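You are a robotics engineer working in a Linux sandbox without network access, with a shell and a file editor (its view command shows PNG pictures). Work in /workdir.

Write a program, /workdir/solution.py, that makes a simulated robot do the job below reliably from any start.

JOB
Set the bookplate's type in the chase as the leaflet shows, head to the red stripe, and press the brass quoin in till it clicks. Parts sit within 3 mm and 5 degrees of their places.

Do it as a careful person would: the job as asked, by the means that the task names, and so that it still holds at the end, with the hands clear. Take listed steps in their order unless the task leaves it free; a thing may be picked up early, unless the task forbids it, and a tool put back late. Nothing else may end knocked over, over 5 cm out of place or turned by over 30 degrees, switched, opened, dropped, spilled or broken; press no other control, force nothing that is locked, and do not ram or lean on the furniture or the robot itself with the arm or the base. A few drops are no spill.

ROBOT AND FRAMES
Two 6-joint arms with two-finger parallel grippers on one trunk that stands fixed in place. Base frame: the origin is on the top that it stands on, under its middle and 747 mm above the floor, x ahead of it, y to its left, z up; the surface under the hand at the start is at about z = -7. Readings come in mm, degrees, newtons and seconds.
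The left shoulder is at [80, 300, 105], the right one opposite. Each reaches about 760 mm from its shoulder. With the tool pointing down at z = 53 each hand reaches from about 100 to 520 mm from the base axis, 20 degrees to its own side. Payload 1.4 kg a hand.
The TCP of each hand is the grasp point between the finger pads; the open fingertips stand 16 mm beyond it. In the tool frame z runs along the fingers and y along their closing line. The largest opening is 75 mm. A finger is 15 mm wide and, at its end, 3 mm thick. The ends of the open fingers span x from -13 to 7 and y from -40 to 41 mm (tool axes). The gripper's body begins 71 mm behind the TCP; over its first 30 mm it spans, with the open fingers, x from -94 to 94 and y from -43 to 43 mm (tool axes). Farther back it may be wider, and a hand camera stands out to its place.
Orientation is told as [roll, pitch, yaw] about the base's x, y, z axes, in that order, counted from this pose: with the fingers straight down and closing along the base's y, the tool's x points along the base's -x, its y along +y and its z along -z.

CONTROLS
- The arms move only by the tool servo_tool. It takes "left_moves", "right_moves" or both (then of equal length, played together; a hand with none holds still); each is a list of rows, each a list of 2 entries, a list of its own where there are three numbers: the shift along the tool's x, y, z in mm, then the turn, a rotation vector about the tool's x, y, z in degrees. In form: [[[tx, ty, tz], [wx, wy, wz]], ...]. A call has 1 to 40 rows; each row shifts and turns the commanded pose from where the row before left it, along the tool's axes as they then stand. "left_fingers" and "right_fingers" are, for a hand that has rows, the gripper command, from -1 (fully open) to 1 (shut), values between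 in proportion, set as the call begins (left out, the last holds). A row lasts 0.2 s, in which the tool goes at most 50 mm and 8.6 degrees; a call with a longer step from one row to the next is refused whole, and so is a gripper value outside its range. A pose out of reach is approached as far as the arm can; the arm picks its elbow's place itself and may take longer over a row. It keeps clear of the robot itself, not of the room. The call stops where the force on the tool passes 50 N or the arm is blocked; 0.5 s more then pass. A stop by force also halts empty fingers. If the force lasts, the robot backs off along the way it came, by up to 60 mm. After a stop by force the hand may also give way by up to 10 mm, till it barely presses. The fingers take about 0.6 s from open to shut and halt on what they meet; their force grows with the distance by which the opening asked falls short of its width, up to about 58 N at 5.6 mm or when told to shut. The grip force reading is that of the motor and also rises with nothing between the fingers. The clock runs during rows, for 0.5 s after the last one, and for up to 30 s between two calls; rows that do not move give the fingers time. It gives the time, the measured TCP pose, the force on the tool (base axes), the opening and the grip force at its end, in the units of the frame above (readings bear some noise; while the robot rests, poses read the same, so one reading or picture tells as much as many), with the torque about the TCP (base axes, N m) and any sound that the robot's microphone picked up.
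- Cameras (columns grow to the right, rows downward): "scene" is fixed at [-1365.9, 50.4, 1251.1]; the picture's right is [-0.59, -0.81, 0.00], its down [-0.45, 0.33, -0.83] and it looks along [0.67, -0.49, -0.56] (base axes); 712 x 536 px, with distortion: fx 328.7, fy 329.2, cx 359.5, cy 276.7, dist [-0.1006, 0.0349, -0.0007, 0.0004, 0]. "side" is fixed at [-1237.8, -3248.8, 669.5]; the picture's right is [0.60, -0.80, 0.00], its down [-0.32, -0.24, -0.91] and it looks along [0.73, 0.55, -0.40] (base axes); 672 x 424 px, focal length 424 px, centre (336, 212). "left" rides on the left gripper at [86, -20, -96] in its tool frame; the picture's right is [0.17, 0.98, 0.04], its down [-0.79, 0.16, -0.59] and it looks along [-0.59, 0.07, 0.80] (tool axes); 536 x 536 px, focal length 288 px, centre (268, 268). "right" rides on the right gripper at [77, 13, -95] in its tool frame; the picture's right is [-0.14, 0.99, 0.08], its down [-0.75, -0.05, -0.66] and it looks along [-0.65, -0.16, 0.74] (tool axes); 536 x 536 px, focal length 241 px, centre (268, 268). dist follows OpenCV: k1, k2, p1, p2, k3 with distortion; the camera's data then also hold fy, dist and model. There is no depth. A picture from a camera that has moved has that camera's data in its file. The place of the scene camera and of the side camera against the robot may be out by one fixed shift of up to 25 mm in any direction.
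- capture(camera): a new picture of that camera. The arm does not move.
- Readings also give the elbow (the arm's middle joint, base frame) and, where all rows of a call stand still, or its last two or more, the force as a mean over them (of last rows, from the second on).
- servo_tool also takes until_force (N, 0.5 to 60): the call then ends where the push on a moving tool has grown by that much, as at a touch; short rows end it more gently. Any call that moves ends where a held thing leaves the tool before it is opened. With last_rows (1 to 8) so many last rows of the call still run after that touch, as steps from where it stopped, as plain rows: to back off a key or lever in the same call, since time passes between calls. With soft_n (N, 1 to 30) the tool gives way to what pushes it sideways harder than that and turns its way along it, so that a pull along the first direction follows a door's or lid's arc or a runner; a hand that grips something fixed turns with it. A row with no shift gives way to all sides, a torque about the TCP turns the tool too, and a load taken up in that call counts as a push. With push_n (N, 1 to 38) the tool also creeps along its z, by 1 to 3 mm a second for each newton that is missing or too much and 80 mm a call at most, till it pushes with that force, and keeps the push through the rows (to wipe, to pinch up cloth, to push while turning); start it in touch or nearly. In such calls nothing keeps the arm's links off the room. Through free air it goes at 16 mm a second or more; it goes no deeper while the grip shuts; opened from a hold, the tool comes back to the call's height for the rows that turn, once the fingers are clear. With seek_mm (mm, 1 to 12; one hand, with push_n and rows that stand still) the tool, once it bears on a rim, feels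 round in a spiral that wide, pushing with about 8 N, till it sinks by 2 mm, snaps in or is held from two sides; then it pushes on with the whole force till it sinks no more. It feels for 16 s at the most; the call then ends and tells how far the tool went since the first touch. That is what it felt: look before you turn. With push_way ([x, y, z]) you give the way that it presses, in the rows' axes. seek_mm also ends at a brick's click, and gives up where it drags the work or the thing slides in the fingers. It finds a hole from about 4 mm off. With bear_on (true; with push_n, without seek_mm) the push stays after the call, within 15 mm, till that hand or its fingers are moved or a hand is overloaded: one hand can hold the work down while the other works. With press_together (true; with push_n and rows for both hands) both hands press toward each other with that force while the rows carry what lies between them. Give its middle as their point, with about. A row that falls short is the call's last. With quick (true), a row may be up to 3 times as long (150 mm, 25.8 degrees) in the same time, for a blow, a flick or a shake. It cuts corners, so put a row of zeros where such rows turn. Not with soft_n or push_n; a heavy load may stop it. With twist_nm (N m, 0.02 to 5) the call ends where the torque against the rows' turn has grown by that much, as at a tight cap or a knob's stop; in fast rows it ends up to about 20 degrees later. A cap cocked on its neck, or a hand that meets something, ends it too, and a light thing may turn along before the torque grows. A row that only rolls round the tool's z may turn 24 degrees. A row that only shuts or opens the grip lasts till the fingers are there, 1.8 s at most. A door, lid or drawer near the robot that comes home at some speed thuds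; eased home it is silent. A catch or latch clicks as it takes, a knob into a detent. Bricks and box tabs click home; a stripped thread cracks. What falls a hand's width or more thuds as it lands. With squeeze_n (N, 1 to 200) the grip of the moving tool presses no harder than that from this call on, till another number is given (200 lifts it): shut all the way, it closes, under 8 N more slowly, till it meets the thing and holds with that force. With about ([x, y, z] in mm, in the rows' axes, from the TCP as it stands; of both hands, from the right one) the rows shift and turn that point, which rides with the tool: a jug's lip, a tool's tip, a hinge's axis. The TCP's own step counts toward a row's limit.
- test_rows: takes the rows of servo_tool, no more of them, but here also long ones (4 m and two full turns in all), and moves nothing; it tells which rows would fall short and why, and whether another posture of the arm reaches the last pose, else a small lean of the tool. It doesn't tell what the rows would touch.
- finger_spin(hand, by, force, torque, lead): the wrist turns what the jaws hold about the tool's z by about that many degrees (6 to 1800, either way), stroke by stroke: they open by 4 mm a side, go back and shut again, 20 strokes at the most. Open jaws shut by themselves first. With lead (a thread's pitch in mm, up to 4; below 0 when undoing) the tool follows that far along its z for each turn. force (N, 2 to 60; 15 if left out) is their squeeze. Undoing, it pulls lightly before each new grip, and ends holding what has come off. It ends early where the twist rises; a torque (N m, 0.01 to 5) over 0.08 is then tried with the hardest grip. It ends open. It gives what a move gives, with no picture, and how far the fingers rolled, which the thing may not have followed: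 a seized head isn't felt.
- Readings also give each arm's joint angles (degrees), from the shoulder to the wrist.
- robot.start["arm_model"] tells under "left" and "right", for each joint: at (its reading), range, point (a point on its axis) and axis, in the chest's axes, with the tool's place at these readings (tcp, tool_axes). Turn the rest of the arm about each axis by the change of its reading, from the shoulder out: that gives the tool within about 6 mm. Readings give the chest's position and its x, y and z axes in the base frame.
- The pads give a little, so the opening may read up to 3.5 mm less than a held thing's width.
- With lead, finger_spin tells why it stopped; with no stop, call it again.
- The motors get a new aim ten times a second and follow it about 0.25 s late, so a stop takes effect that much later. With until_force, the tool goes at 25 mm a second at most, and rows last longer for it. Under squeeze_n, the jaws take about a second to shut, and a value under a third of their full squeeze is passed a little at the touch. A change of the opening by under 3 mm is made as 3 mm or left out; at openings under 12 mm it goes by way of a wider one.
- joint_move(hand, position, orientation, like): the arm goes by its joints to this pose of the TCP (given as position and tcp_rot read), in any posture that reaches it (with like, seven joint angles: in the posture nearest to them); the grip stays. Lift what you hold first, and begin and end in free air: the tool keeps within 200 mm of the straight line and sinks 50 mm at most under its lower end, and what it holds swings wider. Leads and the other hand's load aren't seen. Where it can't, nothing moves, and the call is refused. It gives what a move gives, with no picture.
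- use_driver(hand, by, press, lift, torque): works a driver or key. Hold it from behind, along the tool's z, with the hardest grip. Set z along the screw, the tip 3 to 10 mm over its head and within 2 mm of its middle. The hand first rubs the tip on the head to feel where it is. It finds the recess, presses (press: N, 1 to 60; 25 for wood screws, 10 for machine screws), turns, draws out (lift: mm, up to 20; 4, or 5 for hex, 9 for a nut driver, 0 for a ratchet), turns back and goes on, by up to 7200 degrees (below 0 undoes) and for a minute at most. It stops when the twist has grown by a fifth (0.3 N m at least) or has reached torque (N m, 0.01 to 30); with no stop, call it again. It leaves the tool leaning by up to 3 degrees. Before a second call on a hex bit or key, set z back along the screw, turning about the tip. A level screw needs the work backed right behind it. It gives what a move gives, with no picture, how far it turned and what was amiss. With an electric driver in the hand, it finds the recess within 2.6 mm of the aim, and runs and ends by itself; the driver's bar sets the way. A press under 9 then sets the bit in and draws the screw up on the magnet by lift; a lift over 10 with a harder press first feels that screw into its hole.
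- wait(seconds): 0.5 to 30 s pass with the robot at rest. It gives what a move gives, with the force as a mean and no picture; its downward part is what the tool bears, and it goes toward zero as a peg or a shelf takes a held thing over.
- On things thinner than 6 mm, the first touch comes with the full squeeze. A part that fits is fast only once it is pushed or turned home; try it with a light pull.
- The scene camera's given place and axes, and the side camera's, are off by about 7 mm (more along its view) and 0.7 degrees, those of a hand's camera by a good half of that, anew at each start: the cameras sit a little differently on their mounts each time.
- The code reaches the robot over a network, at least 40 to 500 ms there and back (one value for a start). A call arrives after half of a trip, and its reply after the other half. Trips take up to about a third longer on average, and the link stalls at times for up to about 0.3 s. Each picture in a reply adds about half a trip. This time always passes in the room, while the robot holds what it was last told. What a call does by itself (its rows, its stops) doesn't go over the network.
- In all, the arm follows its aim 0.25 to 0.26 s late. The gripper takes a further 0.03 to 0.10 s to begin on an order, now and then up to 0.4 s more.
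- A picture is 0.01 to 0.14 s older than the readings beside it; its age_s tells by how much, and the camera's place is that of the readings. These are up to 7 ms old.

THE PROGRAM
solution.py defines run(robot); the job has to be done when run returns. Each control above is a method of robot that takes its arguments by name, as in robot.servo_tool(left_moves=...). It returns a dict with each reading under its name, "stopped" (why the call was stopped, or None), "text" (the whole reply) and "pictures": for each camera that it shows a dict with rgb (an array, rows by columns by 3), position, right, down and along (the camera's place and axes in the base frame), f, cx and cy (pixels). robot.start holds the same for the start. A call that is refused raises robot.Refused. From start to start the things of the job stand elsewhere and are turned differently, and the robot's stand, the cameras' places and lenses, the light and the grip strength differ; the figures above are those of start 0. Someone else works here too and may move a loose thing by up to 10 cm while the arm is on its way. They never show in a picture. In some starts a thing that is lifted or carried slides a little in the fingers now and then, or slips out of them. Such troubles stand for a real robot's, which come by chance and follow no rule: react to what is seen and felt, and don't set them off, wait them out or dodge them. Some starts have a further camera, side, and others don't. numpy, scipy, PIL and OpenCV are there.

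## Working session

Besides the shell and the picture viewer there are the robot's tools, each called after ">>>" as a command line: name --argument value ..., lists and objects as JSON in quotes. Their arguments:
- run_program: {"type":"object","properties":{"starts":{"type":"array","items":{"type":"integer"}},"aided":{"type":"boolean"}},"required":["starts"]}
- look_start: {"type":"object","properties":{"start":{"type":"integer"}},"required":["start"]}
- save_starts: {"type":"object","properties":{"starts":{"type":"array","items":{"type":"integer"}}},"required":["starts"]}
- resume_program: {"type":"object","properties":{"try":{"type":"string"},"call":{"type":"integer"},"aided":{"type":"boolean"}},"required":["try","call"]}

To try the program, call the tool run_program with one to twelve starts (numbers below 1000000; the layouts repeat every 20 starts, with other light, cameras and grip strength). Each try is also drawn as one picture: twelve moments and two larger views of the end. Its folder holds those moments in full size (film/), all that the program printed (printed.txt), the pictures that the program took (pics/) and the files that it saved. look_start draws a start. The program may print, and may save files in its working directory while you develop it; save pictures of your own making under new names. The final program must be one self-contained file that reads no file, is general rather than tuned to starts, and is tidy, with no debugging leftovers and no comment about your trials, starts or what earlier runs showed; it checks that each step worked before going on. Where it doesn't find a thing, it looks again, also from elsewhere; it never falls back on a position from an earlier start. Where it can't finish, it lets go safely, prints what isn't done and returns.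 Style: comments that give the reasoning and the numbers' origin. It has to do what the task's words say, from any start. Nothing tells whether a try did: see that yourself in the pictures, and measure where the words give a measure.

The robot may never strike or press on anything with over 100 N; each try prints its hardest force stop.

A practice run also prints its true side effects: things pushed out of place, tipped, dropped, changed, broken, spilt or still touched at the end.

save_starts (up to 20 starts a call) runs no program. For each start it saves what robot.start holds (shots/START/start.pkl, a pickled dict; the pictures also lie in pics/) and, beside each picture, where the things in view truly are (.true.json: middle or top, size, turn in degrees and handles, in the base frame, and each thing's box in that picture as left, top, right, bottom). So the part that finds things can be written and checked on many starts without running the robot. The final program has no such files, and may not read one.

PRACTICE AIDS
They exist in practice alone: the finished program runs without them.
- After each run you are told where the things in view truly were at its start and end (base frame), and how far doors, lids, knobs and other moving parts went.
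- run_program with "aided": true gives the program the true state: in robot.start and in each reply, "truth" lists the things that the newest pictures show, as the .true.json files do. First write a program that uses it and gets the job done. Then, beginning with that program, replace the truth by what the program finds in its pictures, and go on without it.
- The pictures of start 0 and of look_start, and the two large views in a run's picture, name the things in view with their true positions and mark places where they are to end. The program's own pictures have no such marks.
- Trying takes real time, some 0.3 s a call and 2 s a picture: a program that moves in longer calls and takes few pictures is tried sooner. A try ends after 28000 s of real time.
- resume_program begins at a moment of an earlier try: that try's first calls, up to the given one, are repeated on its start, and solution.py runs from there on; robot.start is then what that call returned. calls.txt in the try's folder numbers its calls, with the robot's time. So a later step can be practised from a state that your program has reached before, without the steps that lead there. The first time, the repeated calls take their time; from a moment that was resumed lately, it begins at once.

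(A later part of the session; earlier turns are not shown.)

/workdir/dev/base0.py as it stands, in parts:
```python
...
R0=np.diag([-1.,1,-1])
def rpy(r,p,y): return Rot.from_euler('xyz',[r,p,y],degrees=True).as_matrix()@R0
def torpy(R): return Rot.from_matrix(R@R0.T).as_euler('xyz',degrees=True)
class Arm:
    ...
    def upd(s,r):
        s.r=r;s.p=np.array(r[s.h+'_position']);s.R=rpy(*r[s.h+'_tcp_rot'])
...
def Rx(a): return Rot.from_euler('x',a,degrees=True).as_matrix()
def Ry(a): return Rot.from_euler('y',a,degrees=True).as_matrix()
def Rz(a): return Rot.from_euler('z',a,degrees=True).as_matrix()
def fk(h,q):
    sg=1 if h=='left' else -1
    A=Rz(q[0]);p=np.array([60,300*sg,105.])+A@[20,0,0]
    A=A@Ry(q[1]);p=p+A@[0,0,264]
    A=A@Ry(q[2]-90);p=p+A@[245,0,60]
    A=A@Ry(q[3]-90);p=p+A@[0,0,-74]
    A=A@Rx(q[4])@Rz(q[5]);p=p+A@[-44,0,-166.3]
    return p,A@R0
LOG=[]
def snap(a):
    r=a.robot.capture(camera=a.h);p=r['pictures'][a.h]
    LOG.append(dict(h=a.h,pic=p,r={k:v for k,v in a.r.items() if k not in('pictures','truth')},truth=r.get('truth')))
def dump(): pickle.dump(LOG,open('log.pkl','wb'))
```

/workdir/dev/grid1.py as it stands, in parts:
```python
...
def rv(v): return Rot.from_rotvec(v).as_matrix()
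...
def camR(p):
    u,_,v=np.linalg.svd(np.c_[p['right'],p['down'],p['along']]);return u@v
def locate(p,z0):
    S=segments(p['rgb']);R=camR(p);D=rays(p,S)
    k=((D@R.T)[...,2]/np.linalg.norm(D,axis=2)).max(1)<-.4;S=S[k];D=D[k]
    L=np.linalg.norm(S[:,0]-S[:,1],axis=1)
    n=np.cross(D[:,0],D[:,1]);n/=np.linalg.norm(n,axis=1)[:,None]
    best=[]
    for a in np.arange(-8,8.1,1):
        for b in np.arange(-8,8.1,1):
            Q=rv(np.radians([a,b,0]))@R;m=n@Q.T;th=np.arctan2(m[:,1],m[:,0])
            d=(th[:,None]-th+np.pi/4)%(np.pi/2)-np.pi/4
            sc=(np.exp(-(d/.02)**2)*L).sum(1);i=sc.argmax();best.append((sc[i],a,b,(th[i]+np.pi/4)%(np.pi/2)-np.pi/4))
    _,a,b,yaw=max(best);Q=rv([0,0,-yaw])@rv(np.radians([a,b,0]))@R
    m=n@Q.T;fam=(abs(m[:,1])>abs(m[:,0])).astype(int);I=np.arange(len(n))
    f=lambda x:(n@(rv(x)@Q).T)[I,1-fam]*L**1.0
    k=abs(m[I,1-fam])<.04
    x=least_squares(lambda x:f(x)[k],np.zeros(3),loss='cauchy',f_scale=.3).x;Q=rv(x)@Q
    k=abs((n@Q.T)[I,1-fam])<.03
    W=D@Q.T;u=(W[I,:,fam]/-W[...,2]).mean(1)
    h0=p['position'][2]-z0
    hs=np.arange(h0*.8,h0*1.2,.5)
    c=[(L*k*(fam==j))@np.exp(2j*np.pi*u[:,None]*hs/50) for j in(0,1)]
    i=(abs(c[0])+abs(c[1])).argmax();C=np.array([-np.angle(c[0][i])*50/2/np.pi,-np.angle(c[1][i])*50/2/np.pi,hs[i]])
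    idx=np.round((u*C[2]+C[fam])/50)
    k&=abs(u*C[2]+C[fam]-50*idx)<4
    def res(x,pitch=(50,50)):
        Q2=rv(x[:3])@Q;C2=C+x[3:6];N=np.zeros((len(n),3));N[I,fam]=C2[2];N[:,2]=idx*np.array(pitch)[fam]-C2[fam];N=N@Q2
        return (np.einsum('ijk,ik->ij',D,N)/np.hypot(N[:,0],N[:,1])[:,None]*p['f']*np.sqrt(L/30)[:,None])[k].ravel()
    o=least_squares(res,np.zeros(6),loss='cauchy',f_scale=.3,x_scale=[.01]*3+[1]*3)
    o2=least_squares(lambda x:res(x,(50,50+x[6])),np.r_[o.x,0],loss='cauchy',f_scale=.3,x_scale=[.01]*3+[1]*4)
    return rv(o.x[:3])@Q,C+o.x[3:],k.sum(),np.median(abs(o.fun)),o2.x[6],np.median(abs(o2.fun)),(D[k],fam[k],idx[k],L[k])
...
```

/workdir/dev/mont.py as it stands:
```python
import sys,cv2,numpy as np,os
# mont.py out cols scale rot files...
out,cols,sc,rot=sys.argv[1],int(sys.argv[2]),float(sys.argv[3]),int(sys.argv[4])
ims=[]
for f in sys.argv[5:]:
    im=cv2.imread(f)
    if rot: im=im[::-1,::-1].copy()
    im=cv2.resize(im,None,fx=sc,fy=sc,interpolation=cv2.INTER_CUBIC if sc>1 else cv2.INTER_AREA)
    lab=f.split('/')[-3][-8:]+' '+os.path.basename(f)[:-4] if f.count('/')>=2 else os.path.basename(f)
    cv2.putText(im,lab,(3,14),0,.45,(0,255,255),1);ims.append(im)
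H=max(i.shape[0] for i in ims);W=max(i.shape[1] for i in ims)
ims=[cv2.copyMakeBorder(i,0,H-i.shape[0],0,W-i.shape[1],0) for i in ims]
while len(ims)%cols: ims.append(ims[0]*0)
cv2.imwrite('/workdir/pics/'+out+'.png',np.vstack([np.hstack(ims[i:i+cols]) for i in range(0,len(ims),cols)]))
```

```bash
cd /workdir/dev && sed -i 's/np.exp(2j\*np.pi\*u\[:,None\]\*hs\/50)/np.exp(2j*np.pi*u[:,None]*hs\/PI[j])/; s/-np.angle(c\[0\]\[i\])\*50/-np.angle(c[0][i])*PI[0]/; s/C\[fam\])\/50)/C[fam])\/PI[fam])/; s/-50\*idx)<4/-PI[fam]*idx)<3/; s/pitch=(50,50)/pitch=PI/; s/(50,50+x\[6\])/(PI[0],50+x[6])/; s/^def rv/PI=np.array([51.72,50])\ndef rv/' grid1.py && python3 grid1.py | awk '{print $(NF-4),$(NF-3),$(NF-1),$NF}' | tr '\n' '|' && cat > cal0.py <<'E'
from grid1 import *
import sys
def canon(e):
    h=e['h'];sg=1 if h=='left' else -1;q=e['r'][h+'_joint angles']
    return np.array([-sg*q[0],q[1],q[3],q[4],sg*(q[5]-90),sg*q[6]])
def chain(h,q):
    sg=1 if h=='left' else -1
    P=[];Ax=[]
    p=np.array([60,300*sg,105.]);P.append(p);Ax.append([0,0,1])
    A=Rz(q[0]);p=p+A@[20,0,0];P.append(p);Ax.append(A[:,1])
    A=A@Ry(q[1]);p=p+A@[0,0,264];P.append(p);Ax.append(A[:,1])
    A=A@Ry(q[2]-90);p=p+A@[245,0,60];P.append(p);Ax.append(A[:,1])
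    A=A@Ry(q[3]-90);p=p+A@[0,0,-74];P.append(p);Ax.append(A[:,0])
    A=A@Rx(q[4]);P.append(p);Ax.append(A[:,2]);A=A@Rz(q[5]);g=p+A@[0,0,-70];p=p+A@[-44,0,-166.3]
    P=np.array(P);Ax=np.array(Ax,float)
    ms=[(1,1.3,(P[1]+P[2])/2),(2,1.0,(P[2]+P[3])/2),(3,.5,(P[3]+P[4])/2),(4,.4,P[4]),(5,.8,g)]
    tq=np.array([sum(np.cross(c-P[j],[0,0,-9.81*m])@Ax[j] for k,m,c in ms if k>=j)/1000 for j in range(6)])
    return p,A@R0,tq,P,Ax
if __name__=='__main__':
 for run,z0 in(('006_start5',-9),('006_start0',-7),('006_start26',-4)):
    LL=pickle.load(open(f'/workdir/runs/{run}/loc.pkl','rb'))
    for h in('left','right'):
        L=[e for e in LL if e['h']==h]
        for e in L:
            e['q']=canon(e);p=np.array(e['r'][h+'_position']);R=rpy(*e['r'][h+'_tcp_rot'])
            e['p'],e['R']=p,R;e['f']=chain(h,e['q'])
            e['ct']=R.T@(e['pic']['position']-p);e['cR']=R.T@camR(e['pic'])
        yaw=np.median([Rot.from_matrix(e['loc'][0]@camR(e['pic']).T).as_euler('xyz',degrees=True)[2] for e in L])
        def pred(x,e):
            p,R=fk(h,e['q']+np.r_[0,x[:4],0]+e['f'][2]*np.r_[0,x[4:8],0])
            p0,R00=e['f'][:2]
            C=p+R@(R00.T@(e['pic']['position']-p0)+x[8:11]);Q=R@rv(np.radians(x[11:14]))@R00.T@camR(e['pic'])
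            M=rv(np.radians([x[19],x[20],0]))@Rz(yaw+x[14]);return M@Q,M@C+x[15:18]-[0,0,z0]
        def res(x,wxy=1):
            o=[]
            for e in L:
                Q,C=pred(x,e);d=C-e['loc'][1]*(1+x[18]/100);P=PI*(1+x[18]/100);d[:2]=((d[:2]+P/2)%P-P/2)*wxy
                o.append(np.r_[d,Rot.from_matrix(Q@e['loc'][0].T).as_rotvec(degrees=True)*4])
            return np.array(o)
        sd=np.r_[[3]*4,[.5]*4,[5]*3,[1,1,4],5,100,100,10,3,.01,.01]
        x=least_squares(lambda x:np.r_[res(x,0).ravel(),x/sd*.5],np.zeros(21),loss='soft_l1').x
        d=res(x)[:,:2];x[15:17]=-np.angle(np.exp(2j*np.pi*d/PI).sum(0))*PI/2/np.pi
        x=least_squares(lambda x:np.r_[res(x).ravel(),x/sd*.5],x,loss='soft_l1').x
        print(run,h,'off',x[:4],'sag',x[4:8],'cam',x[8:14],'mat',x[14:]);r=res(x)/[1,1,1,4,4,4];print('  rms',np.sqrt((r**2).mean(0)),'med',np.median(abs(r),0),'fkerr',np.std([e['f'][0]-e['p'] for e in L],0),np.std([e['ct'] for e in L],0))
E
python3 cal0.py
```

```text
43 0.13 0.107 0.09|80 0.14 -0.020 0.14|54 0.11 -0.019 0.11|62 0.12 -0.012 0.12|52 0.11 0.092 0.11|37 0.25 0.648 0.26|67 0.14 0.097 0.14|58 0.12 0.062 0.12|50 0.08 0.085 0.09|64 0.12 0.054 0.10|48 0.15 0.214 0.07|58 0.08 -0.001 0.08|91 0.10 0.054 0.10|91 0.11 -0.069 0.09|73 0.10 0.086 0.08|71 0.09 -0.094 0.09|90 0.08 -0.016 0.08|72 0.09 0.023 0.09|77 0.12 -0.025 0.11|94 0.09 -0.011 0.09|45 0.10 0.154 0.06|56 0.10 0.029 0.09|82 0.10 0.068 0.08|81 0.10 0.003 0.10|49 0.09 0.125 0.07|77 0.09 -0.011 0.10|78 0.08 -0.034 0.08|63 0.09 -0.007 0.09|85 0.11 -0.009 0.11|99 0.10 0.005 0.10|006_start5 left off [-0.19  0.03  0.22 -2.53] sag [-0.    0.08  0.47  0.44] cam [-1.25 -0.24  0.44 -0.07 -0.31 -0.37] mat [-0.25  6.74 10.03 -1.1   0.79  0.   -0.01]
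  rms [0.41 0.43 0.83 0.39 0.16 0.11] med [0.21 0.28 0.45 0.2  0.07 0.1 ] fkerr [0.18 0.23 0.2 ] [0.14 0.12 0.15]
006_start5 right off [-0.13 -0.68 -1.86  0.47] sag [0.01 0.1  0.43 0.34] cam [ 3.61 -2.13 -1.94 -0.12 -0.09 -0.32] mat [-0.35 -7.01  7.57 -2.3   0.7  -0.   -0.  ]
  rms [0.66 0.77 1.31 0.32 0.27 0.17] med [0.43 0.4  0.26 0.13 0.03 0.12] fkerr [0.15 0.25 0.18] [0.2  0.13 0.11]
006_start0 left off [-0.31 -1.1  -0.93  1.45] sag [0.01 0.14 0.59 0.57] cam [-2.92 -5.35  6.91 -0.18 -0.46 -1.72] mat [-1.73  1.73  4.87 -1.51  1.13 -0.   -0.01]
  rms [0.41 0.38 0.5  0.21 0.11 0.1 ] med [0.38 0.3  0.12 0.15 0.05 0.08] fkerr [0.17 0.18 0.25] [0.19 0.17 0.14]
006_start0 right off [-0.02 -0.69 -0.15 -0.11] sag [0.   0.15 0.51 0.54] cam [ 0.59 -2.19 -2.9  -0.27  0.19 -0.24] mat [-0.22  9.05  4.84 -1.18  0.73 -0.   -0.01]
  rms [0.34 0.44 0.76 0.36 0.14 0.1 ] med [0.31 0.22 0.47 0.19 0.05 0.1 ] fkerr [0.19 0.19 0.23] [0.2  0.16 0.25]
006_start26 left off [-0.3  -0.04 -0.23 -1.12] sag [ 0.02 -0.06  0.74  0.24] cam [ 2.19 -4.98 -6.79 -0.09  0.07 -1.45] mat [-1.4   2.58 -7.29 -2.05  1.46  0.   -0.  ]
  rms [0.33 0.41 0.27 0.09 0.06 0.09] med [0.19 0.33 0.18 0.05 0.05 0.06] fkerr [0.18 0.19 0.22] [0.17 0.14 0.18]
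006_start26 right off [-0.17 -0.72  0.09 -0.56] sag [0.01 0.09 0.57 0.61] cam [ 1.18  0.56 -0.92  0.28  0.05 -0.46] mat [-0.49  1.37 -8.38 -2.22  0.96 -0.   -0.  ]
  rms [0.33 0.42 0.36 0.19 0.09 0.12] med [0.14 0.28 0.2  0.12 0.06 0.1 ] fkerr [0.18 0.14 0.11] [0.11 0.18 0.15]
```

```bash
cd /workdir && cat >> dev/base0.py <<'E'
LIM=np.array([[-140,140],[-86,116],[4,173],[-87,87],[-87,87],[-117,117.]])
def ik(h,p,R):
    sg=1 if h=='left' else -1
    M=R@R0;w=np.array(p)+M@[44,0,166.3]-[60,300*sg,105]
    a=np.degrees(np.arctan2(w[1],w[0]));N=Rz(-a)@M
    b=np.degrees(np.arctan2(N[0,2],N[2,2]));c=np.degrees(np.arcsin(-N[1,2]));d=np.degrees(np.arctan2(N[1,0],N[1,1]))
    r=np.hypot(w[0],w[1])-20+74*np.sin(np.radians(b));z=w[2]+74*np.cos(np.radians(b))
    l2=np.hypot(245,60);D=np.hypot(r,z)
    if D>264+l2-1: return None
    q2=np.degrees(np.arctan2(r,z)-np.arccos((264**2+D*D-l2*l2)/(2*264*D)))
    q3=180-np.degrees(np.arccos((264**2+l2*l2-D*D)/(2*264*l2)))+np.degrees(np.arctan2(60,245))
    q=np.array([a,q2,q3,b-q2-q3+180,c,d])
    return q if ((q>LIM[:,0])&(q<LIM[:,1])).all() else None
OUT=open('out.txt','w')
def say(*a): print(*a,file=OUT,flush=True)
def path(s,poses,fingers=None,still=0,**kw):
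    rows=[]
    for p,R in poses:
        rows.append([(s.cR.T@(p-s.cp)).tolist(),Rot.from_matrix(s.cR.T@R).as_rotvec(degrees=True).tolist()]);s.cp,s.cR=p,R
    rows+=[[[0,0,0],[0,0,0]]]*still
    for i in range(0,len(rows),40):
        a={s.h+'_moves':rows[i:i+40]}
        if fingers is not None:a[s.h+'_fingers']=fingers
        s.upd(s.robot.servo_tool(**a,**kw))
    if s.r['stopped'] or np.linalg.norm(s.p-s.cp)>8: say('SHORT',s.h,s.p,s.cp,s.r['stopped']);s.cp,s.cR=s.p,s.R
def goq(s,*qs,**kw):
    q0=ik(s.h,s.cp,s.cR);P=[]
    for q in qs:
        q=np.array(q,float);n=int(max(1,np.ceil(np.linalg.norm(q-q0)/4.5)))
        P+=[fk(s.h,q0+(q-q0)*(i+1)/n) for i in range(n)];q0=q
    path(s,P,**kw)
E
cat dev/base0.py > solution.py; cat >> solution.py <<'E'
def run(robot):
    A={h:Arm(robot,h) for h in('left','right')}
    home=[0,-15,108,85,0,0]
    T={}
    for h,sg in(('left',1),('right',-1)):
        a=A[h]
        for q in (home,[-40,-10,105,85,0,-70],[-20,5,87,85,0,0],[0,-15,108,85,0,80],home):
            goq(a,np.array(q,float)*[sg,1,1,1,sg,sg],still=1);snap(a)
            for t in LOG[-1]['truth']: T[t['name'],tuple(t['centre'])]=t
        for f in (0,.5,1,-1):
            path(a,[],fingers=f,still=4);snap(a);LOG[-1]['tag']='finger'
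    for h,sg in(('left',1),('right',-1)):
        a=A[h]
        for t in T.values():
            c=np.array(t['centre']);n=t['name']
            if not any(k in n for k in('block','quoin','chase','bar','reglet')) or (c[1]>0)!=(sg>0): continue
            th=np.degrees(np.arctan2(c[1]-300*sg,c[0]-60))
            for d in ((-100,-50,0,50,100) if 'chase' in n or 'quoin' in n else (-60,60)):
                R=rpy(0,0,th+d);p=c-R[:,0]*(25 if 'chase' in n else 45)+[0,0,60 if 'chase' in n else 45]
                q=ik(h,p,R)
                if q is None: continue
                up=ik(h,a.cp*[1,1,0]+[0,0,110],a.cR);up2=ik(h,p*[1,1,0]+[0,0,110],R)
                if np.linalg.norm(p-a.cp)>120 and up is not None and up2 is not None: goq(a,up,up2,q,still=1)
                else: goq(a,q,still=1)
                snap(a);LOG[-1]['tag']=t
        goq(a,home)
    a=A['left'];b=A['right']
    goq(a,ik('left',[280,130,90],rpy(0,0,-90)))
    for y in (-20,30,70,110,150):
        goq(b,ik('right',[280,-40,60],rpy(0,0,y)),fingers=0,still=2)
        goq(a,ik('left',[280,110,130],rpy(0,-35,-90)),still=1);snap(a);LOG[-1]['tag']='other';snap(b);LOG[-1]['tag']='self'
    goq(a,home)
    goq(b,ik('right',[320,-100,70],rpy(0,0,20)),still=2)
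    p0=b.cp.copy();R=b.cR.copy()
    for ax in range(3):
        for d in [0,.5,1,1.5,2,2.5,3,2.5,2,1.5,1,.5,0,-.5,-1,-1.5,0]:
            path(b,[(p0+np.eye(3)[ax]*d,R)]);say(ax,d,(b.p-p0).round(1),(ik('right',b.p,b.R)-ik('right',b.cp,b.cR)).round(2),b.r['right_ft_force'])
    for i in range(4):
        b.upd(robot.wait(seconds=1));say('wait',(b.p-p0).round(1))
    rng=np.random.default_rng(0)
    for amp in (0,.3,.6):
      for i in range(6):
        p=p0+rng.uniform(-3,3,3);q=ik('right',p,R)
        path(b,[fk('right',q+amp*(1-k/8)*(-1)**k*np.array([1,1,-1,1,1,1])) for k in range(9)]);say('dither',amp,(b.p-p).round(1),(ik('right',b.p,b.R)-q).round(2),b.r['right_ft_force'])
    dump()
E
```

```text
(no output)
```

>>> run_program --starts '[4,9]' --aided true

```text
start 4: the program crashed; ended at 313 s after 132 calls; force stops 0; side effects: spray tipped; type p was pushed out of place; spray was pushed out of place; picture: runs/007_start4/film.png
truly, at the start (base frame, mm): type chase middle [307.0, -78.0, 11.0], turned -105.0 degrees; star block middle [325.0, 304.0, 10.0], turned 167.0 degrees; letter e block middle [404.0, 221.0, 10.0], turned 179.0 degrees; letter x block middle [315.0, 93.0, 10.0], turned 28.0 degrees; star block middle [344.0, -257.0, 10.0], turned -51.0 degrees; letter l block middle [379.0, -358.0, 10.0], turned 92.0 degrees; letter i block middle [243.0, 196.0, 10.0], turned 74.0 degrees; letter b block middle [452.0, -49.0, 10.0], turned -172.0 degrees; letter r block middle [121.0, -20.0, 10.0], turned 179.0 degrees; letter s block middle [468.0, 37.0, 10.0], turned -12.0 degrees; wooden reglet middle [36.0, -80.0, 9.0], turned 169.0 degrees; metal furniture bar middle [257.0, -429.0, 9.0], turned 12.0 degrees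; spring quoin middle [283.0, -302.0, 7.0], turned -103.0 degrees; letter f block middle [388.0, 160.0, 11.0], turned -113.0 degrees; spray bottle middle [528.0, 320.0, 133.0], turned -20.0 degrees; letter p block middle [406.0, 91.0, 9.0], turned -74.0 degrees
truly, at the end (base frame, mm): type chase middle [307.0, -78.0, 11.0], turned -105.0 degrees; star block middle [325.0, 304.0, 10.0], turned 167.0 degrees; letter x block middle [315.0, 93.0, 10.0], turned 28.0 degrees; star block middle [344.0, -257.0, 10.0], turned -51.0 degrees; letter l block middle [379.0, -358.0, 10.0], turned 92.0 degrees; letter i block middle [243.0, 196.0, 10.0], turned 74.0 degrees; letter b block middle [452.0, -49.0, 10.0], turned -172.0 degrees; letter r block middle [121.0, -20.0, 10.0], turned 179.0 degrees; letter i block middle [171.0, -214.0, 10.0], turned 33.0 degrees; letter s block middle [490.0, 27.0, 10.0], turned -17.0 degrees; wooden reglet middle [36.0, -80.0, 9.0], turned 169.0 degrees; metal furniture bar middle [257.0, -429.0, 9.0], turned 12.0 degrees; spring quoin middle [283.0, -302.0, 7.0], turned -103.0 degrees; letter p block middle [332.0, 49.0, 9.0], turned -45.0 degrees; letter f block middle [388.0, 160.0, 11.0], turned -113.0 degrees; spray bottle middle [483.0, 105.0, 26.0], turned -17.0 degrees
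Traceback (most recent call last):
  File "solution.py", line 109, in run
    path(b,[(p0+np.eye(3)[ax]*d,R)]);say(ax,d,(b.p-p0).round(1),(ik('right',b.p,b.R)-ik('right',b.cp,b.cR)).round(2),b.r['right_ft_force'])
                                                                 ~~~~~~~~~~~~~~~~~~~^~~~~~~~~~~~~~~~~~~~~~
TypeError: unsupported operand type(s) for -: 'NoneType' and 'NoneType'

start 9: the program crashed; ended at 279 s after 126 calls; force stops 0; side effects: none; picture: runs/007_start9/film.png
truly, at the start (base frame, mm): type chase middle [397.0, 37.0, 8.0], turned -96.0 degrees; star block middle [417.0, 192.0, 8.0], turned 59.0 degrees; letter e block middle [321.0, 249.0, 8.0], turned -39.0 degrees; letter x block middle [484.0, 320.0, 8.0], turned 26.0 degrees; star block middle [532.0, -240.0, 8.0], turned -34.0 degrees; letter l block middle [271.0, 350.0, 8.0], turned 30.0 degrees; letter i block middle [332.0, 416.0, 8.0], turned 168.0 degrees; letter b block middle [405.0, 444.0, 8.0], turned -126.0 degrees; letter r block middle [510.0, 155.0, 8.0], turned -50.0 degrees; letter i block middle [230.0, 137.0, 8.0], turned -164.0 degrees; letter s block middle [219.0, -11.0, 8.0], turned 99.0 degrees; wooden reglet middle [152.0, -144.0, 6.0], turned 40.0 degrees; metal furniture bar middle [382.0, -139.0, 6.0], turned 37.0 degrees; spring quoin middle [295.0, -234.0, 4.0], turned -107.0 degrees; letter f block middle [416.0, 322.0, 8.0], turned -100.0 degrees; letter p block middle [437.0, 259.0, 8.0], turned -117.0 degrees
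truly, at the end (base frame, mm): type chase middle [397.0, 37.0, 8.0], turned -96.0 degrees; star block middle [417.0, 192.0, 8.0], turned 59.0 degrees; letter e block middle [321.0, 249.0, 8.0], turned -39.0 degrees; letter x block middle [484.0, 320.0, 8.0], turned 26.0 degrees; star block middle [532.0, -240.0, 8.0], turned -34.0 degrees; letter i block middle [366.0, 363.0, 8.0], turned 155.0 degrees; letter b block middle [405.0, 444.0, 8.0], turned -126.0 degrees; letter r block middle [510.0, 155.0, 8.0], turned -50.0 degrees; letter i block middle [230.0, 137.0, 8.0], turned -164.0 degrees; letter s block middle [219.0, -11.0, 8.0], turned 99.0 degrees; wooden reglet middle [152.0, -144.0, 6.0], turned 40.0 degrees; metal furniture bar middle [382.0, -139.0, 6.0], turned 37.0 degrees; spring quoin middle [295.0, -234.0, 4.0], turned -107.0 degrees; letter f block middle [416.0, 322.0, 8.0], turned -100.0 degrees; glue bottle middle [156.0, 512.0, 84.0], turned 146.0 degrees; letter p block middle [437.0, 259.0, 8.0], turned -117.0 degrees
Traceback (most recent call last):
  File "solution.py", line 109, in run
    path(b,[(p0+np.eye(3)[ax]*d,R)]);say(ax,d,(b.p-p0).round(1),(ik('right',b.p,b.R)-ik('right',b.cp,b.cR)).round(2),b.r['right_ft_force'])
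                                                                 ~~~~~~~~~~~~~~~~~~~^~~~~~~~~~~~~~~~~~~~~~
TypeError: unsupported operand type(s) for -: 'NoneType' and 'NoneType'
```

```bash
cd /workdir; cat runs/007_start9/out.txt runs/007_start4/out.txt | cut -c1-200; ls runs/007_start9/pics/*.png | wc -l;  python3 dev/mont.py m 4 0.7 1 $(ls runs/007_start9/pics/*.png | tail -10) $(ls runs/007_start9/pics/*.png | sed -n '10p;12p')
```

```text
SHORT left [272.5 114.8 126.9] [280. 110. 130.] None
SHORT left [272.4 114.9 126.8] [280. 110. 130.] None
SHORT left [272.4 114.9 126.8] [280. 110. 130.] None
SHORT left [231.5 294.9 159.8] [223.88931815 300.         165.41068736] None
SHORT right [215.6 -43.9  68. ] [ 320. -100.   70.] None
SHORT left [411.6 183.1  65.4] [417.20645417 177.98152062  55.        ] None
SHORT left [435.  246.8  43.6] [434.65186889 253.94636449  55.        ] None
SHORT left [249.1 150.   49.2] [243.30643673 151.00104338  55.        ] None
SHORT left [391.8 117.4  63.6] [393.39507948 115.32458039  56.        ] None
SHORT left [420.1 180.   49.3] [423.99250857 187.00998569  56.        ] None
SHORT left [413.   52.2  48.4] [405.10948145  46.00881223  54.        ] None
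SHORT right [100.8   0.9  54.4] [87.71145143 10.27990314 55.        ] None
SHORT right [ 96.3 -17.6  55.4] [ 72.30122927 -53.40637758  54.        ] None
SHORT right [ 96.3 -17.7  55.4] [ -5.18136723 -61.85902447  54.        ] None
SHORT right [ 179.  -204.    54.9] [ 164.91799511 -169.41290303   55.        ] None
SHORT right [214.9 -46.5  68.7] [ 320. -100.   70.] None
63
```

View /workdir/pics/m.png

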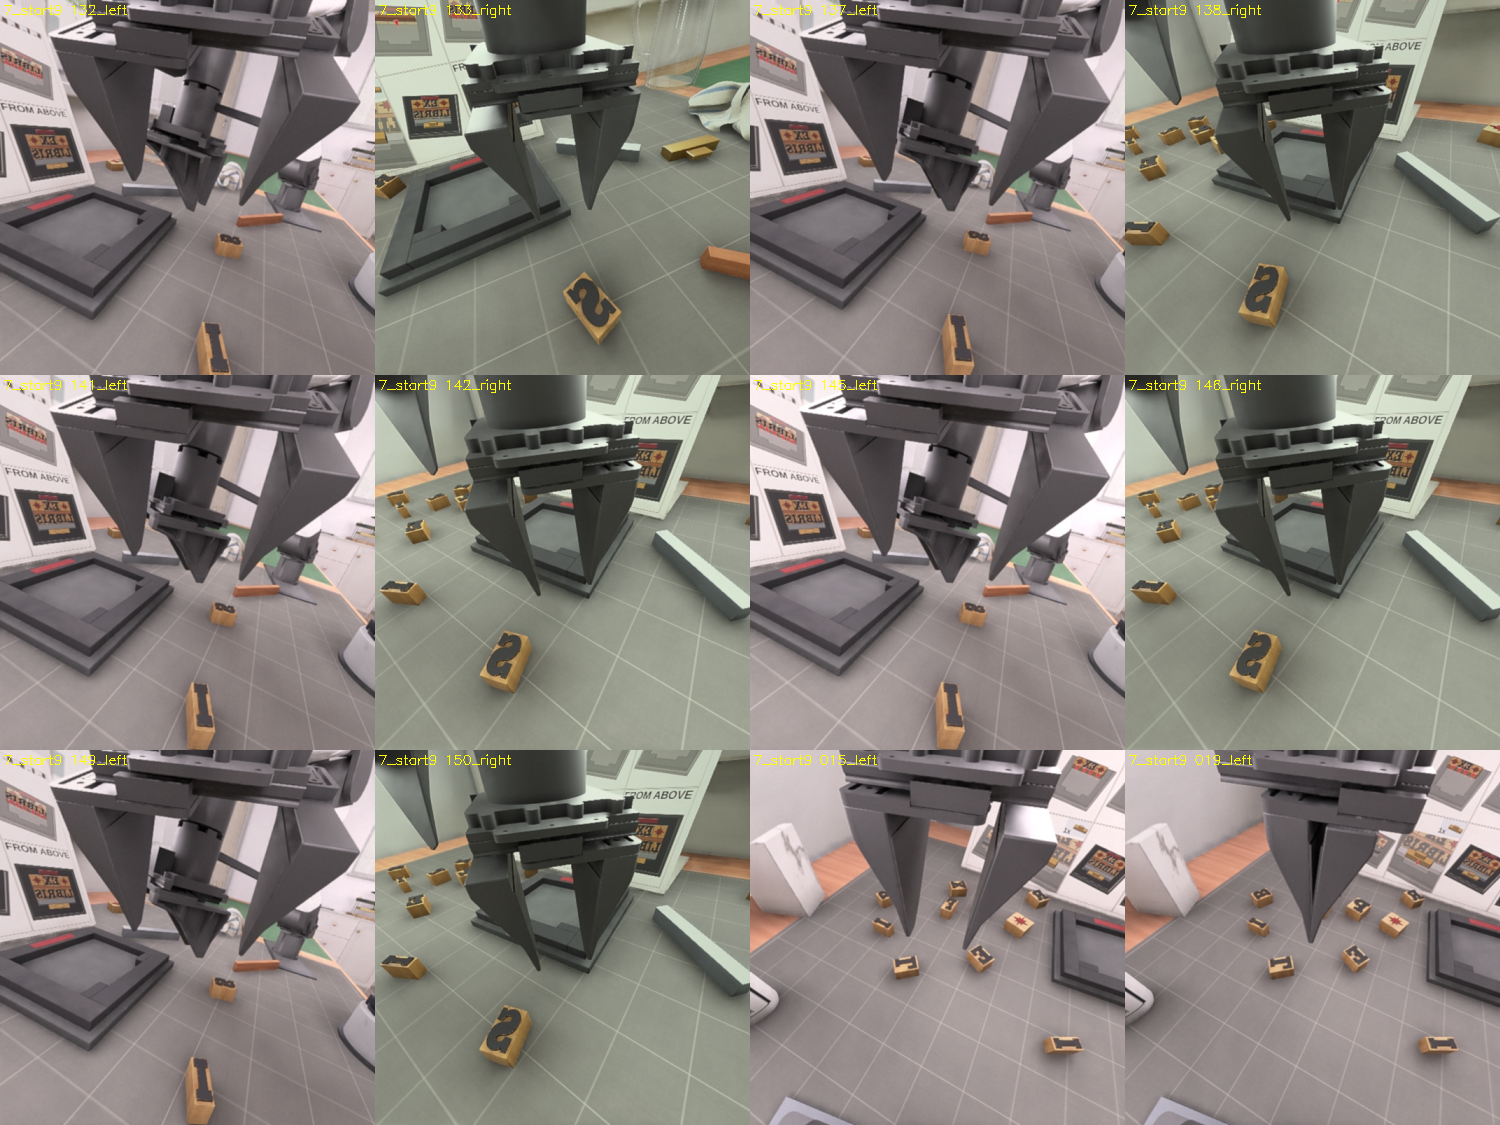

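```bash
cd /workdir && cat dev/base0.py > solution.py; cat >> solution.py <<'E'
def run(robot):
    try: main(robot)
    finally: dump()
def main(robot):
    A={h:Arm(robot,h) for h in('left','right')}
    home=[0,-15,108,85,0,0]
    a=A['left'];b=A['right']
    goq(a,home);goq(b,home)
    goq(a,ik('left',[300,130,90],rpy(0,0,-90)))
    goq(a,ik('left',[300,60,110],rpy(0,-40,-90)),still=1)
    for y in (-50,0,45,90,130):
        goq(b,ik('right',[300,-60,70],rpy(0,0,y)),fingers=0,still=2)
        snap(a);LOG[-1]['tag']='other';LOG[-1]['r']=b.r;snap(b);LOG[-1]['tag']='self'
    goq(a,home)
    goq(b,ik('right',[260,-90,70],rpy(0,0,20)),still=2)
    p0=b.cp.copy();R=b.cR.copy()
    for ax in range(3):
        for d in [0,.5,1,1.5,2,2.5,3,2.5,2,1.5,1,.5,0,-.5,-1,-1.5,0]:
            path(b,[(p0+np.eye(3)[ax]*d,R)]);say(ax,d,(b.p-p0).round(1),(ik('right',b.p,b.R)-ik('right',b.cp,b.cR)).round(2),b.r['right_ft_force'])
    for i in range(4):
        b.upd(robot.wait(seconds=1));say('wait',(b.p-p0).round(1))
    rng=np.random.default_rng(0)
    for amp in (0,.3,.6):
      for i in range(6):
        p=p0+rng.uniform(-3,3,3);q=ik('right',p,R)
        path(b,[fk('right',q+amp*(1-k/8)*(-1)**k*np.array([1,1,-1,1,1,1])) for k in range(9)]);say('dither',amp,(b.p-p).round(1),(ik('right',b.p,b.R)-q).round(2),b.r['right_ft_force'])
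    path(b,[(p0*[1,1,0]+[0,0,30],R)],fingers=1,still=4);snap(b)
    for z in list(range(24,-1,-2))+[4,8,12,16,20,24,30]:
        path(b,[(p0*[1,1,0]+[0,0,z],R)],still=2);say('down',z,b.p,torpy(b.R).round(1),b.r['right_ft_force'],b.r['stopped'])
        if z%4==0: snap(b);LOG[-1]['tag']='down'
    for uf in (4,8):
        r=robot.servo_tool(right_moves=[[[0,0,1.5],[0,0,0]]]*20,until_force=uf);say('until',uf,r['right_position'],r['right_ft_force'],r['stopped'],r['time'])
        r=robot.servo_tool(right_moves=[[[0,0,0],[0,0,0]]]*3);say('still',r['right_position'],r['right_ft_force'],r['stopped'])
        r=robot.servo_tool(right_moves=[[[0,0,-5],[0,0,0]]]*3);say('up15',r['right_position'],r['right_ft_force'],r['stopped'])
    for pn in (2,5):
        r=robot.servo_tool(right_moves=[[[0,0,0],[0,0,0]]]*15,push_n=pn);say('push',pn,r['right_position'],r['right_ft_force'],r['stopped'],r['time'],{k:v for k,v in r.items() if k not in robot.start})
        r=robot.servo_tool(right_moves=[[[0,0,0],[0,0,0]]]*3);say('still',r['right_position'],r['right_ft_force'],r['stopped'])
        r=robot.servo_tool(right_moves=[[[0,0,-5],[0,0,0]]]*3);say('up15',r['right_position'],r['right_ft_force'],r['stopped'])
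E
```

```text
(no output)
```

>>> run_program --starts '[9]'

```text
start 9: the program crashed; ended at 38 s after 22 calls; force stops 0; side effects: none; picture: runs/008_start9/film.png
truly, at the start (base frame, mm): type chase middle [397.0, 37.0, 8.0], turned -96.0 degrees; star block middle [417.0, 192.0, 8.0], turned 59.0 degrees; letter e block middle [321.0, 249.0, 8.0], turned -39.0 degrees; letter x block middle [484.0, 320.0, 8.0], turned 26.0 degrees; star block middle [532.0, -240.0, 8.0], turned -34.0 degrees; letter l block middle [271.0, 350.0, 8.0], turned 30.0 degrees; letter i block middle [332.0, 416.0, 8.0], turned 168.0 degrees; letter b block middle [405.0, 444.0, 8.0], turned -126.0 degrees; letter r block middle [510.0, 155.0, 8.0], turned -50.0 degrees; letter i block middle [230.0, 137.0, 8.0], turned -164.0 degrees; letter s block middle [219.0, -11.0, 8.0], turned 99.0 degrees; wooden reglet middle [152.0, -144.0, 6.0], turned 40.0 degrees; metal furniture bar middle [382.0, -139.0, 6.0], turned 37.0 degrees; spring quoin middle [295.0, -234.0, 4.0], turned -107.0 degrees; letter f block middle [416.0, 322.0, 8.0], turned -100.0 degrees; letter p block middle [437.0, 259.0, 8.0], turned -117.0 degrees
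truly, at the end (base frame, mm): type chase middle [397.0, 37.0, 8.0], turned -96.0 degrees; star block middle [417.0, 192.0, 8.0], turned 59.0 degrees; letter e block middle [321.0, 249.0, 8.0], turned -39.0 degrees; letter x block middle [484.0, 320.0, 8.0], turned 26.0 degrees; star block middle [532.0, -240.0, 8.0], turned -34.0 degrees; letter i block middle [332.0, 416.0, 8.0], turned 168.0 degrees; letter b block middle [405.0, 444.0, 8.0], turned -126.0 degrees; letter r block middle [510.0, 155.0, 8.0], turned -50.0 degrees; letter i block middle [230.0, 137.0, 8.0], turned -164.0 degrees; letter s block middle [219.0, -11.0, 8.0], turned 99.0 degrees; wooden reglet middle [152.0, -144.0, 6.0], turned 40.0 degrees; metal furniture bar middle [382.0, -139.0, 6.0], turned 37.0 degrees; spring quoin middle [295.0, -234.0, 4.0], turned -107.0 degrees; glue bottle middle [156.0, 512.0, 84.0], turned 146.0 degrees; letter f block middle [416.0, 322.0, 8.0], turned -100.0 degrees; letter p block middle [437.0, 259.0, 8.0], turned -117.0 degrees
Traceback (most recent call last):
  File "solution.py", line 74, in run
    try: main(robot)
         ~~~~^^^^^^^
  File "solution.py", line 91, in main
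    path(b,[(p0+np.eye(3)[ax]*d,R)]);say(ax,d,(b.p-p0).round(1),(ik('right',b.p,b.R)-ik('right',b.cp,b.cR)).round(2),b.r['right_ft_force'])
                                                                 ~~~~~~~~~~~~~~~~~~~^~~~~~~~~~~~~~~~~~~~~~
TypeError: unsupported operand type(s) for -: 'NoneType' and 'NoneType'
```

```bash
cd /workdir && d=$(ls -d runs/*_start9 | tail -1); echo $d; cat $d/out.txt | tr -s ' '; python3 dev/mont.py m 3 1 1 $(ls $d/pics/*left.png | tail -5)
```

```text
runs/008_start9
SHORT right [270.9 -20.2 69.8] [260. -90. 70.] None
```

View /workdir/pics/m.png

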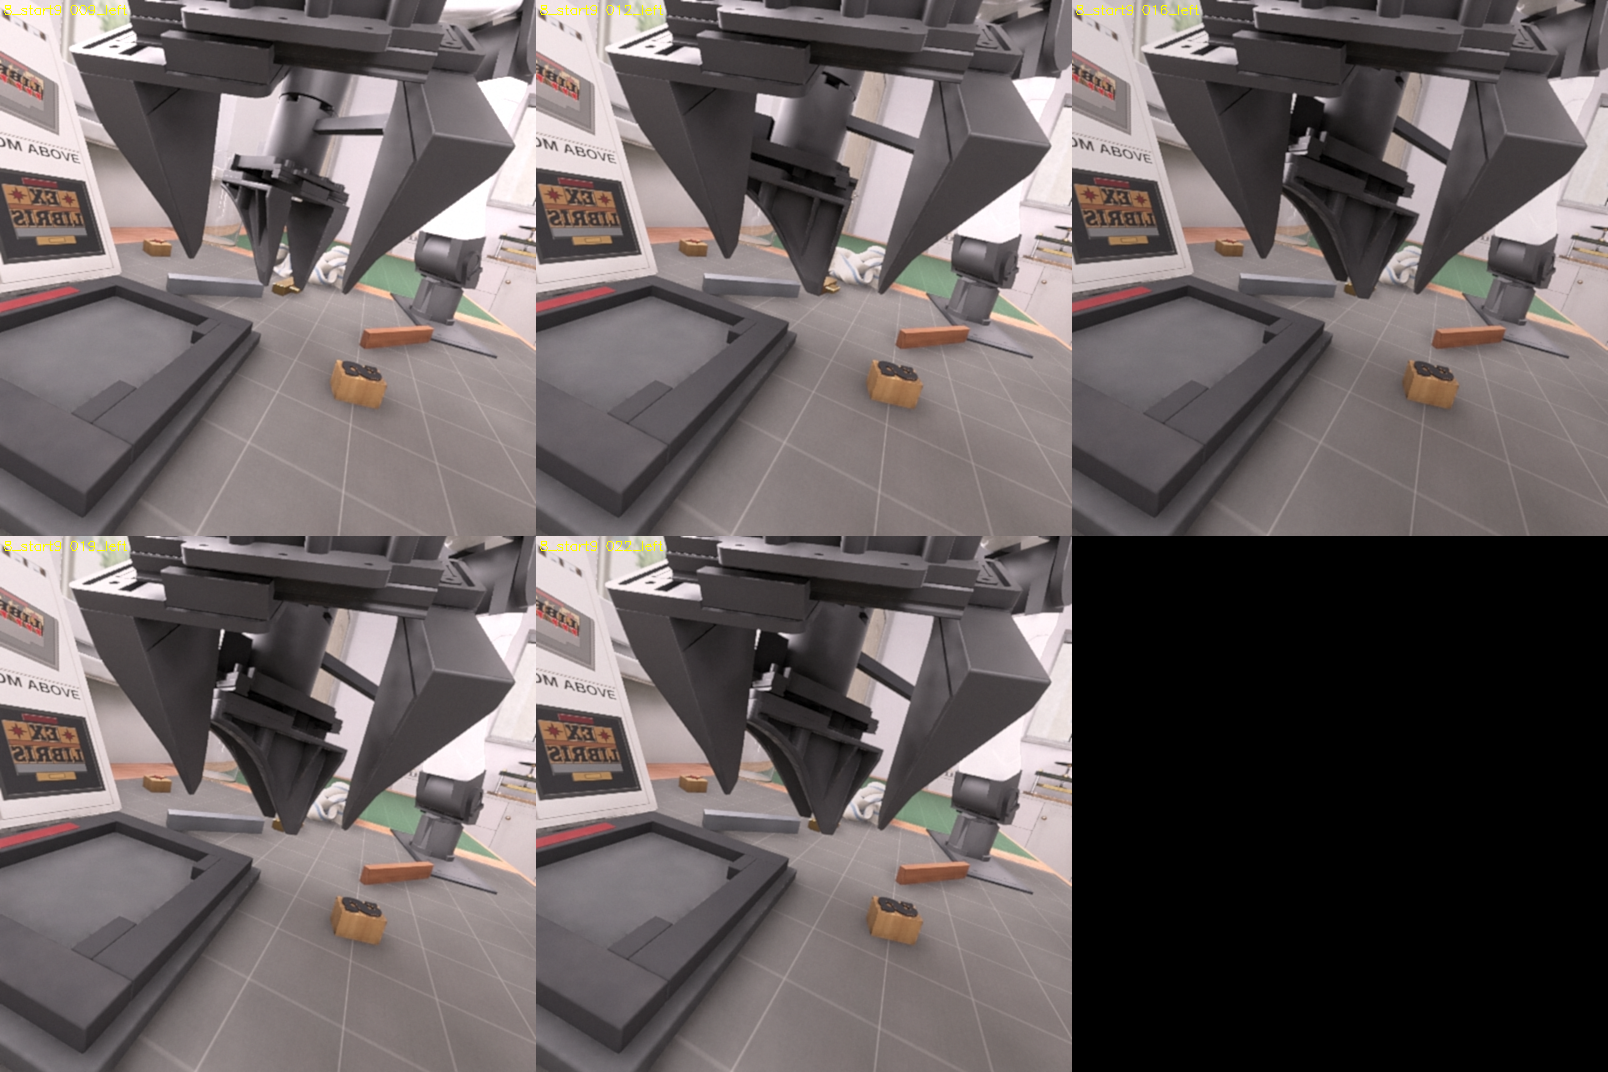

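```bash
cd /workdir && sed -i "s/or np.linalg.norm(s.p-s.cp)>8:/or np.linalg.norm(s.p-s.cp)>8 or Rot.from_matrix(s.R.T@s.cR).magnitude()>.04:/" dev/base0.py && python3 - <<'E'
s=open('solution.py').read()
s=s[s.index('def run(robot)'):]
a=s.index("    goq(a,ik('left',[300,130");b=s.index("    goq(b,ik('right',[260")
s=s[:a]+s[b:]
open('solution.py','w').write(open('dev/base0.py').read().replace('>8 or','>28 or').replace('>.04','>.2')+s)
E
```

```text
(no output)
```

>>> run_program --starts '[9]' --aided true

```text
start 9: the program ran to its end; ended at 150 s after 123 calls; force stops 0; side effects: none; picture: runs/009_start9/film.png
truly, at the start (base frame, mm): type chase middle [397.0, 37.0, 8.0], turned -96.0 degrees; star block middle [417.0, 192.0, 8.0], turned 59.0 degrees; letter e block middle [321.0, 249.0, 8.0], turned -39.0 degrees; letter x block middle [484.0, 320.0, 8.0], turned 26.0 degrees; star block middle [532.0, -240.0, 8.0], turned -34.0 degrees; letter l block middle [271.0, 350.0, 8.0], turned 30.0 degrees; letter i block middle [332.0, 416.0, 8.0], turned 168.0 degrees; letter b block middle [405.0, 444.0, 8.0], turned -126.0 degrees; letter r block middle [510.0, 155.0, 8.0], turned -50.0 degrees; letter i block middle [230.0, 137.0, 8.0], turned -164.0 degrees; letter s block middle [219.0, -11.0, 8.0], turned 99.0 degrees; wooden reglet middle [152.0, -144.0, 6.0], turned 40.0 degrees; metal furniture bar middle [382.0, -139.0, 6.0], turned 37.0 degrees; spring quoin middle [295.0, -234.0, 4.0], turned -107.0 degrees; letter f block middle [416.0, 322.0, 8.0], turned -100.0 degrees; letter p block middle [437.0, 259.0, 8.0], turned -117.0 degrees
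truly, at the end (base frame, mm): type chase middle [397.0, 37.0, 8.0], turned -96.0 degrees; star block middle [417.0, 192.0, 8.0], turned 59.0 degrees; letter e block middle [321.0, 249.0, 8.0], turned -39.0 degrees; letter x block middle [484.0, 320.0, 8.0], turned 26.0 degrees; star block middle [532.0, -240.0, 8.0], turned -34.0 degrees; letter l block middle [271.0, 350.0, 8.0], turned 30.0 degrees; letter i block middle [332.0, 416.0, 8.0], turned 168.0 degrees; letter b block middle [405.0, 444.0, 8.0], turned -126.0 degrees; letter r block middle [510.0, 155.0, 8.0], turned -50.0 degrees; letter i block middle [230.0, 137.0, 8.0], turned -164.0 degrees; letter s block middle [219.0, -11.0, 8.0], turned 99.0 degrees; wooden reglet middle [152.0, -144.0, 6.0], turned 40.0 degrees; metal furniture bar middle [382.0, -139.0, 6.0], turned 37.0 degrees; spring quoin middle [295.0, -234.0, 4.0], turned -107.0 degrees; glue bottle middle [156.0, 512.0, 84.0], turned 146.0 degrees; letter f block middle [416.0, 322.0, 8.0], turned -100.0 degrees
```

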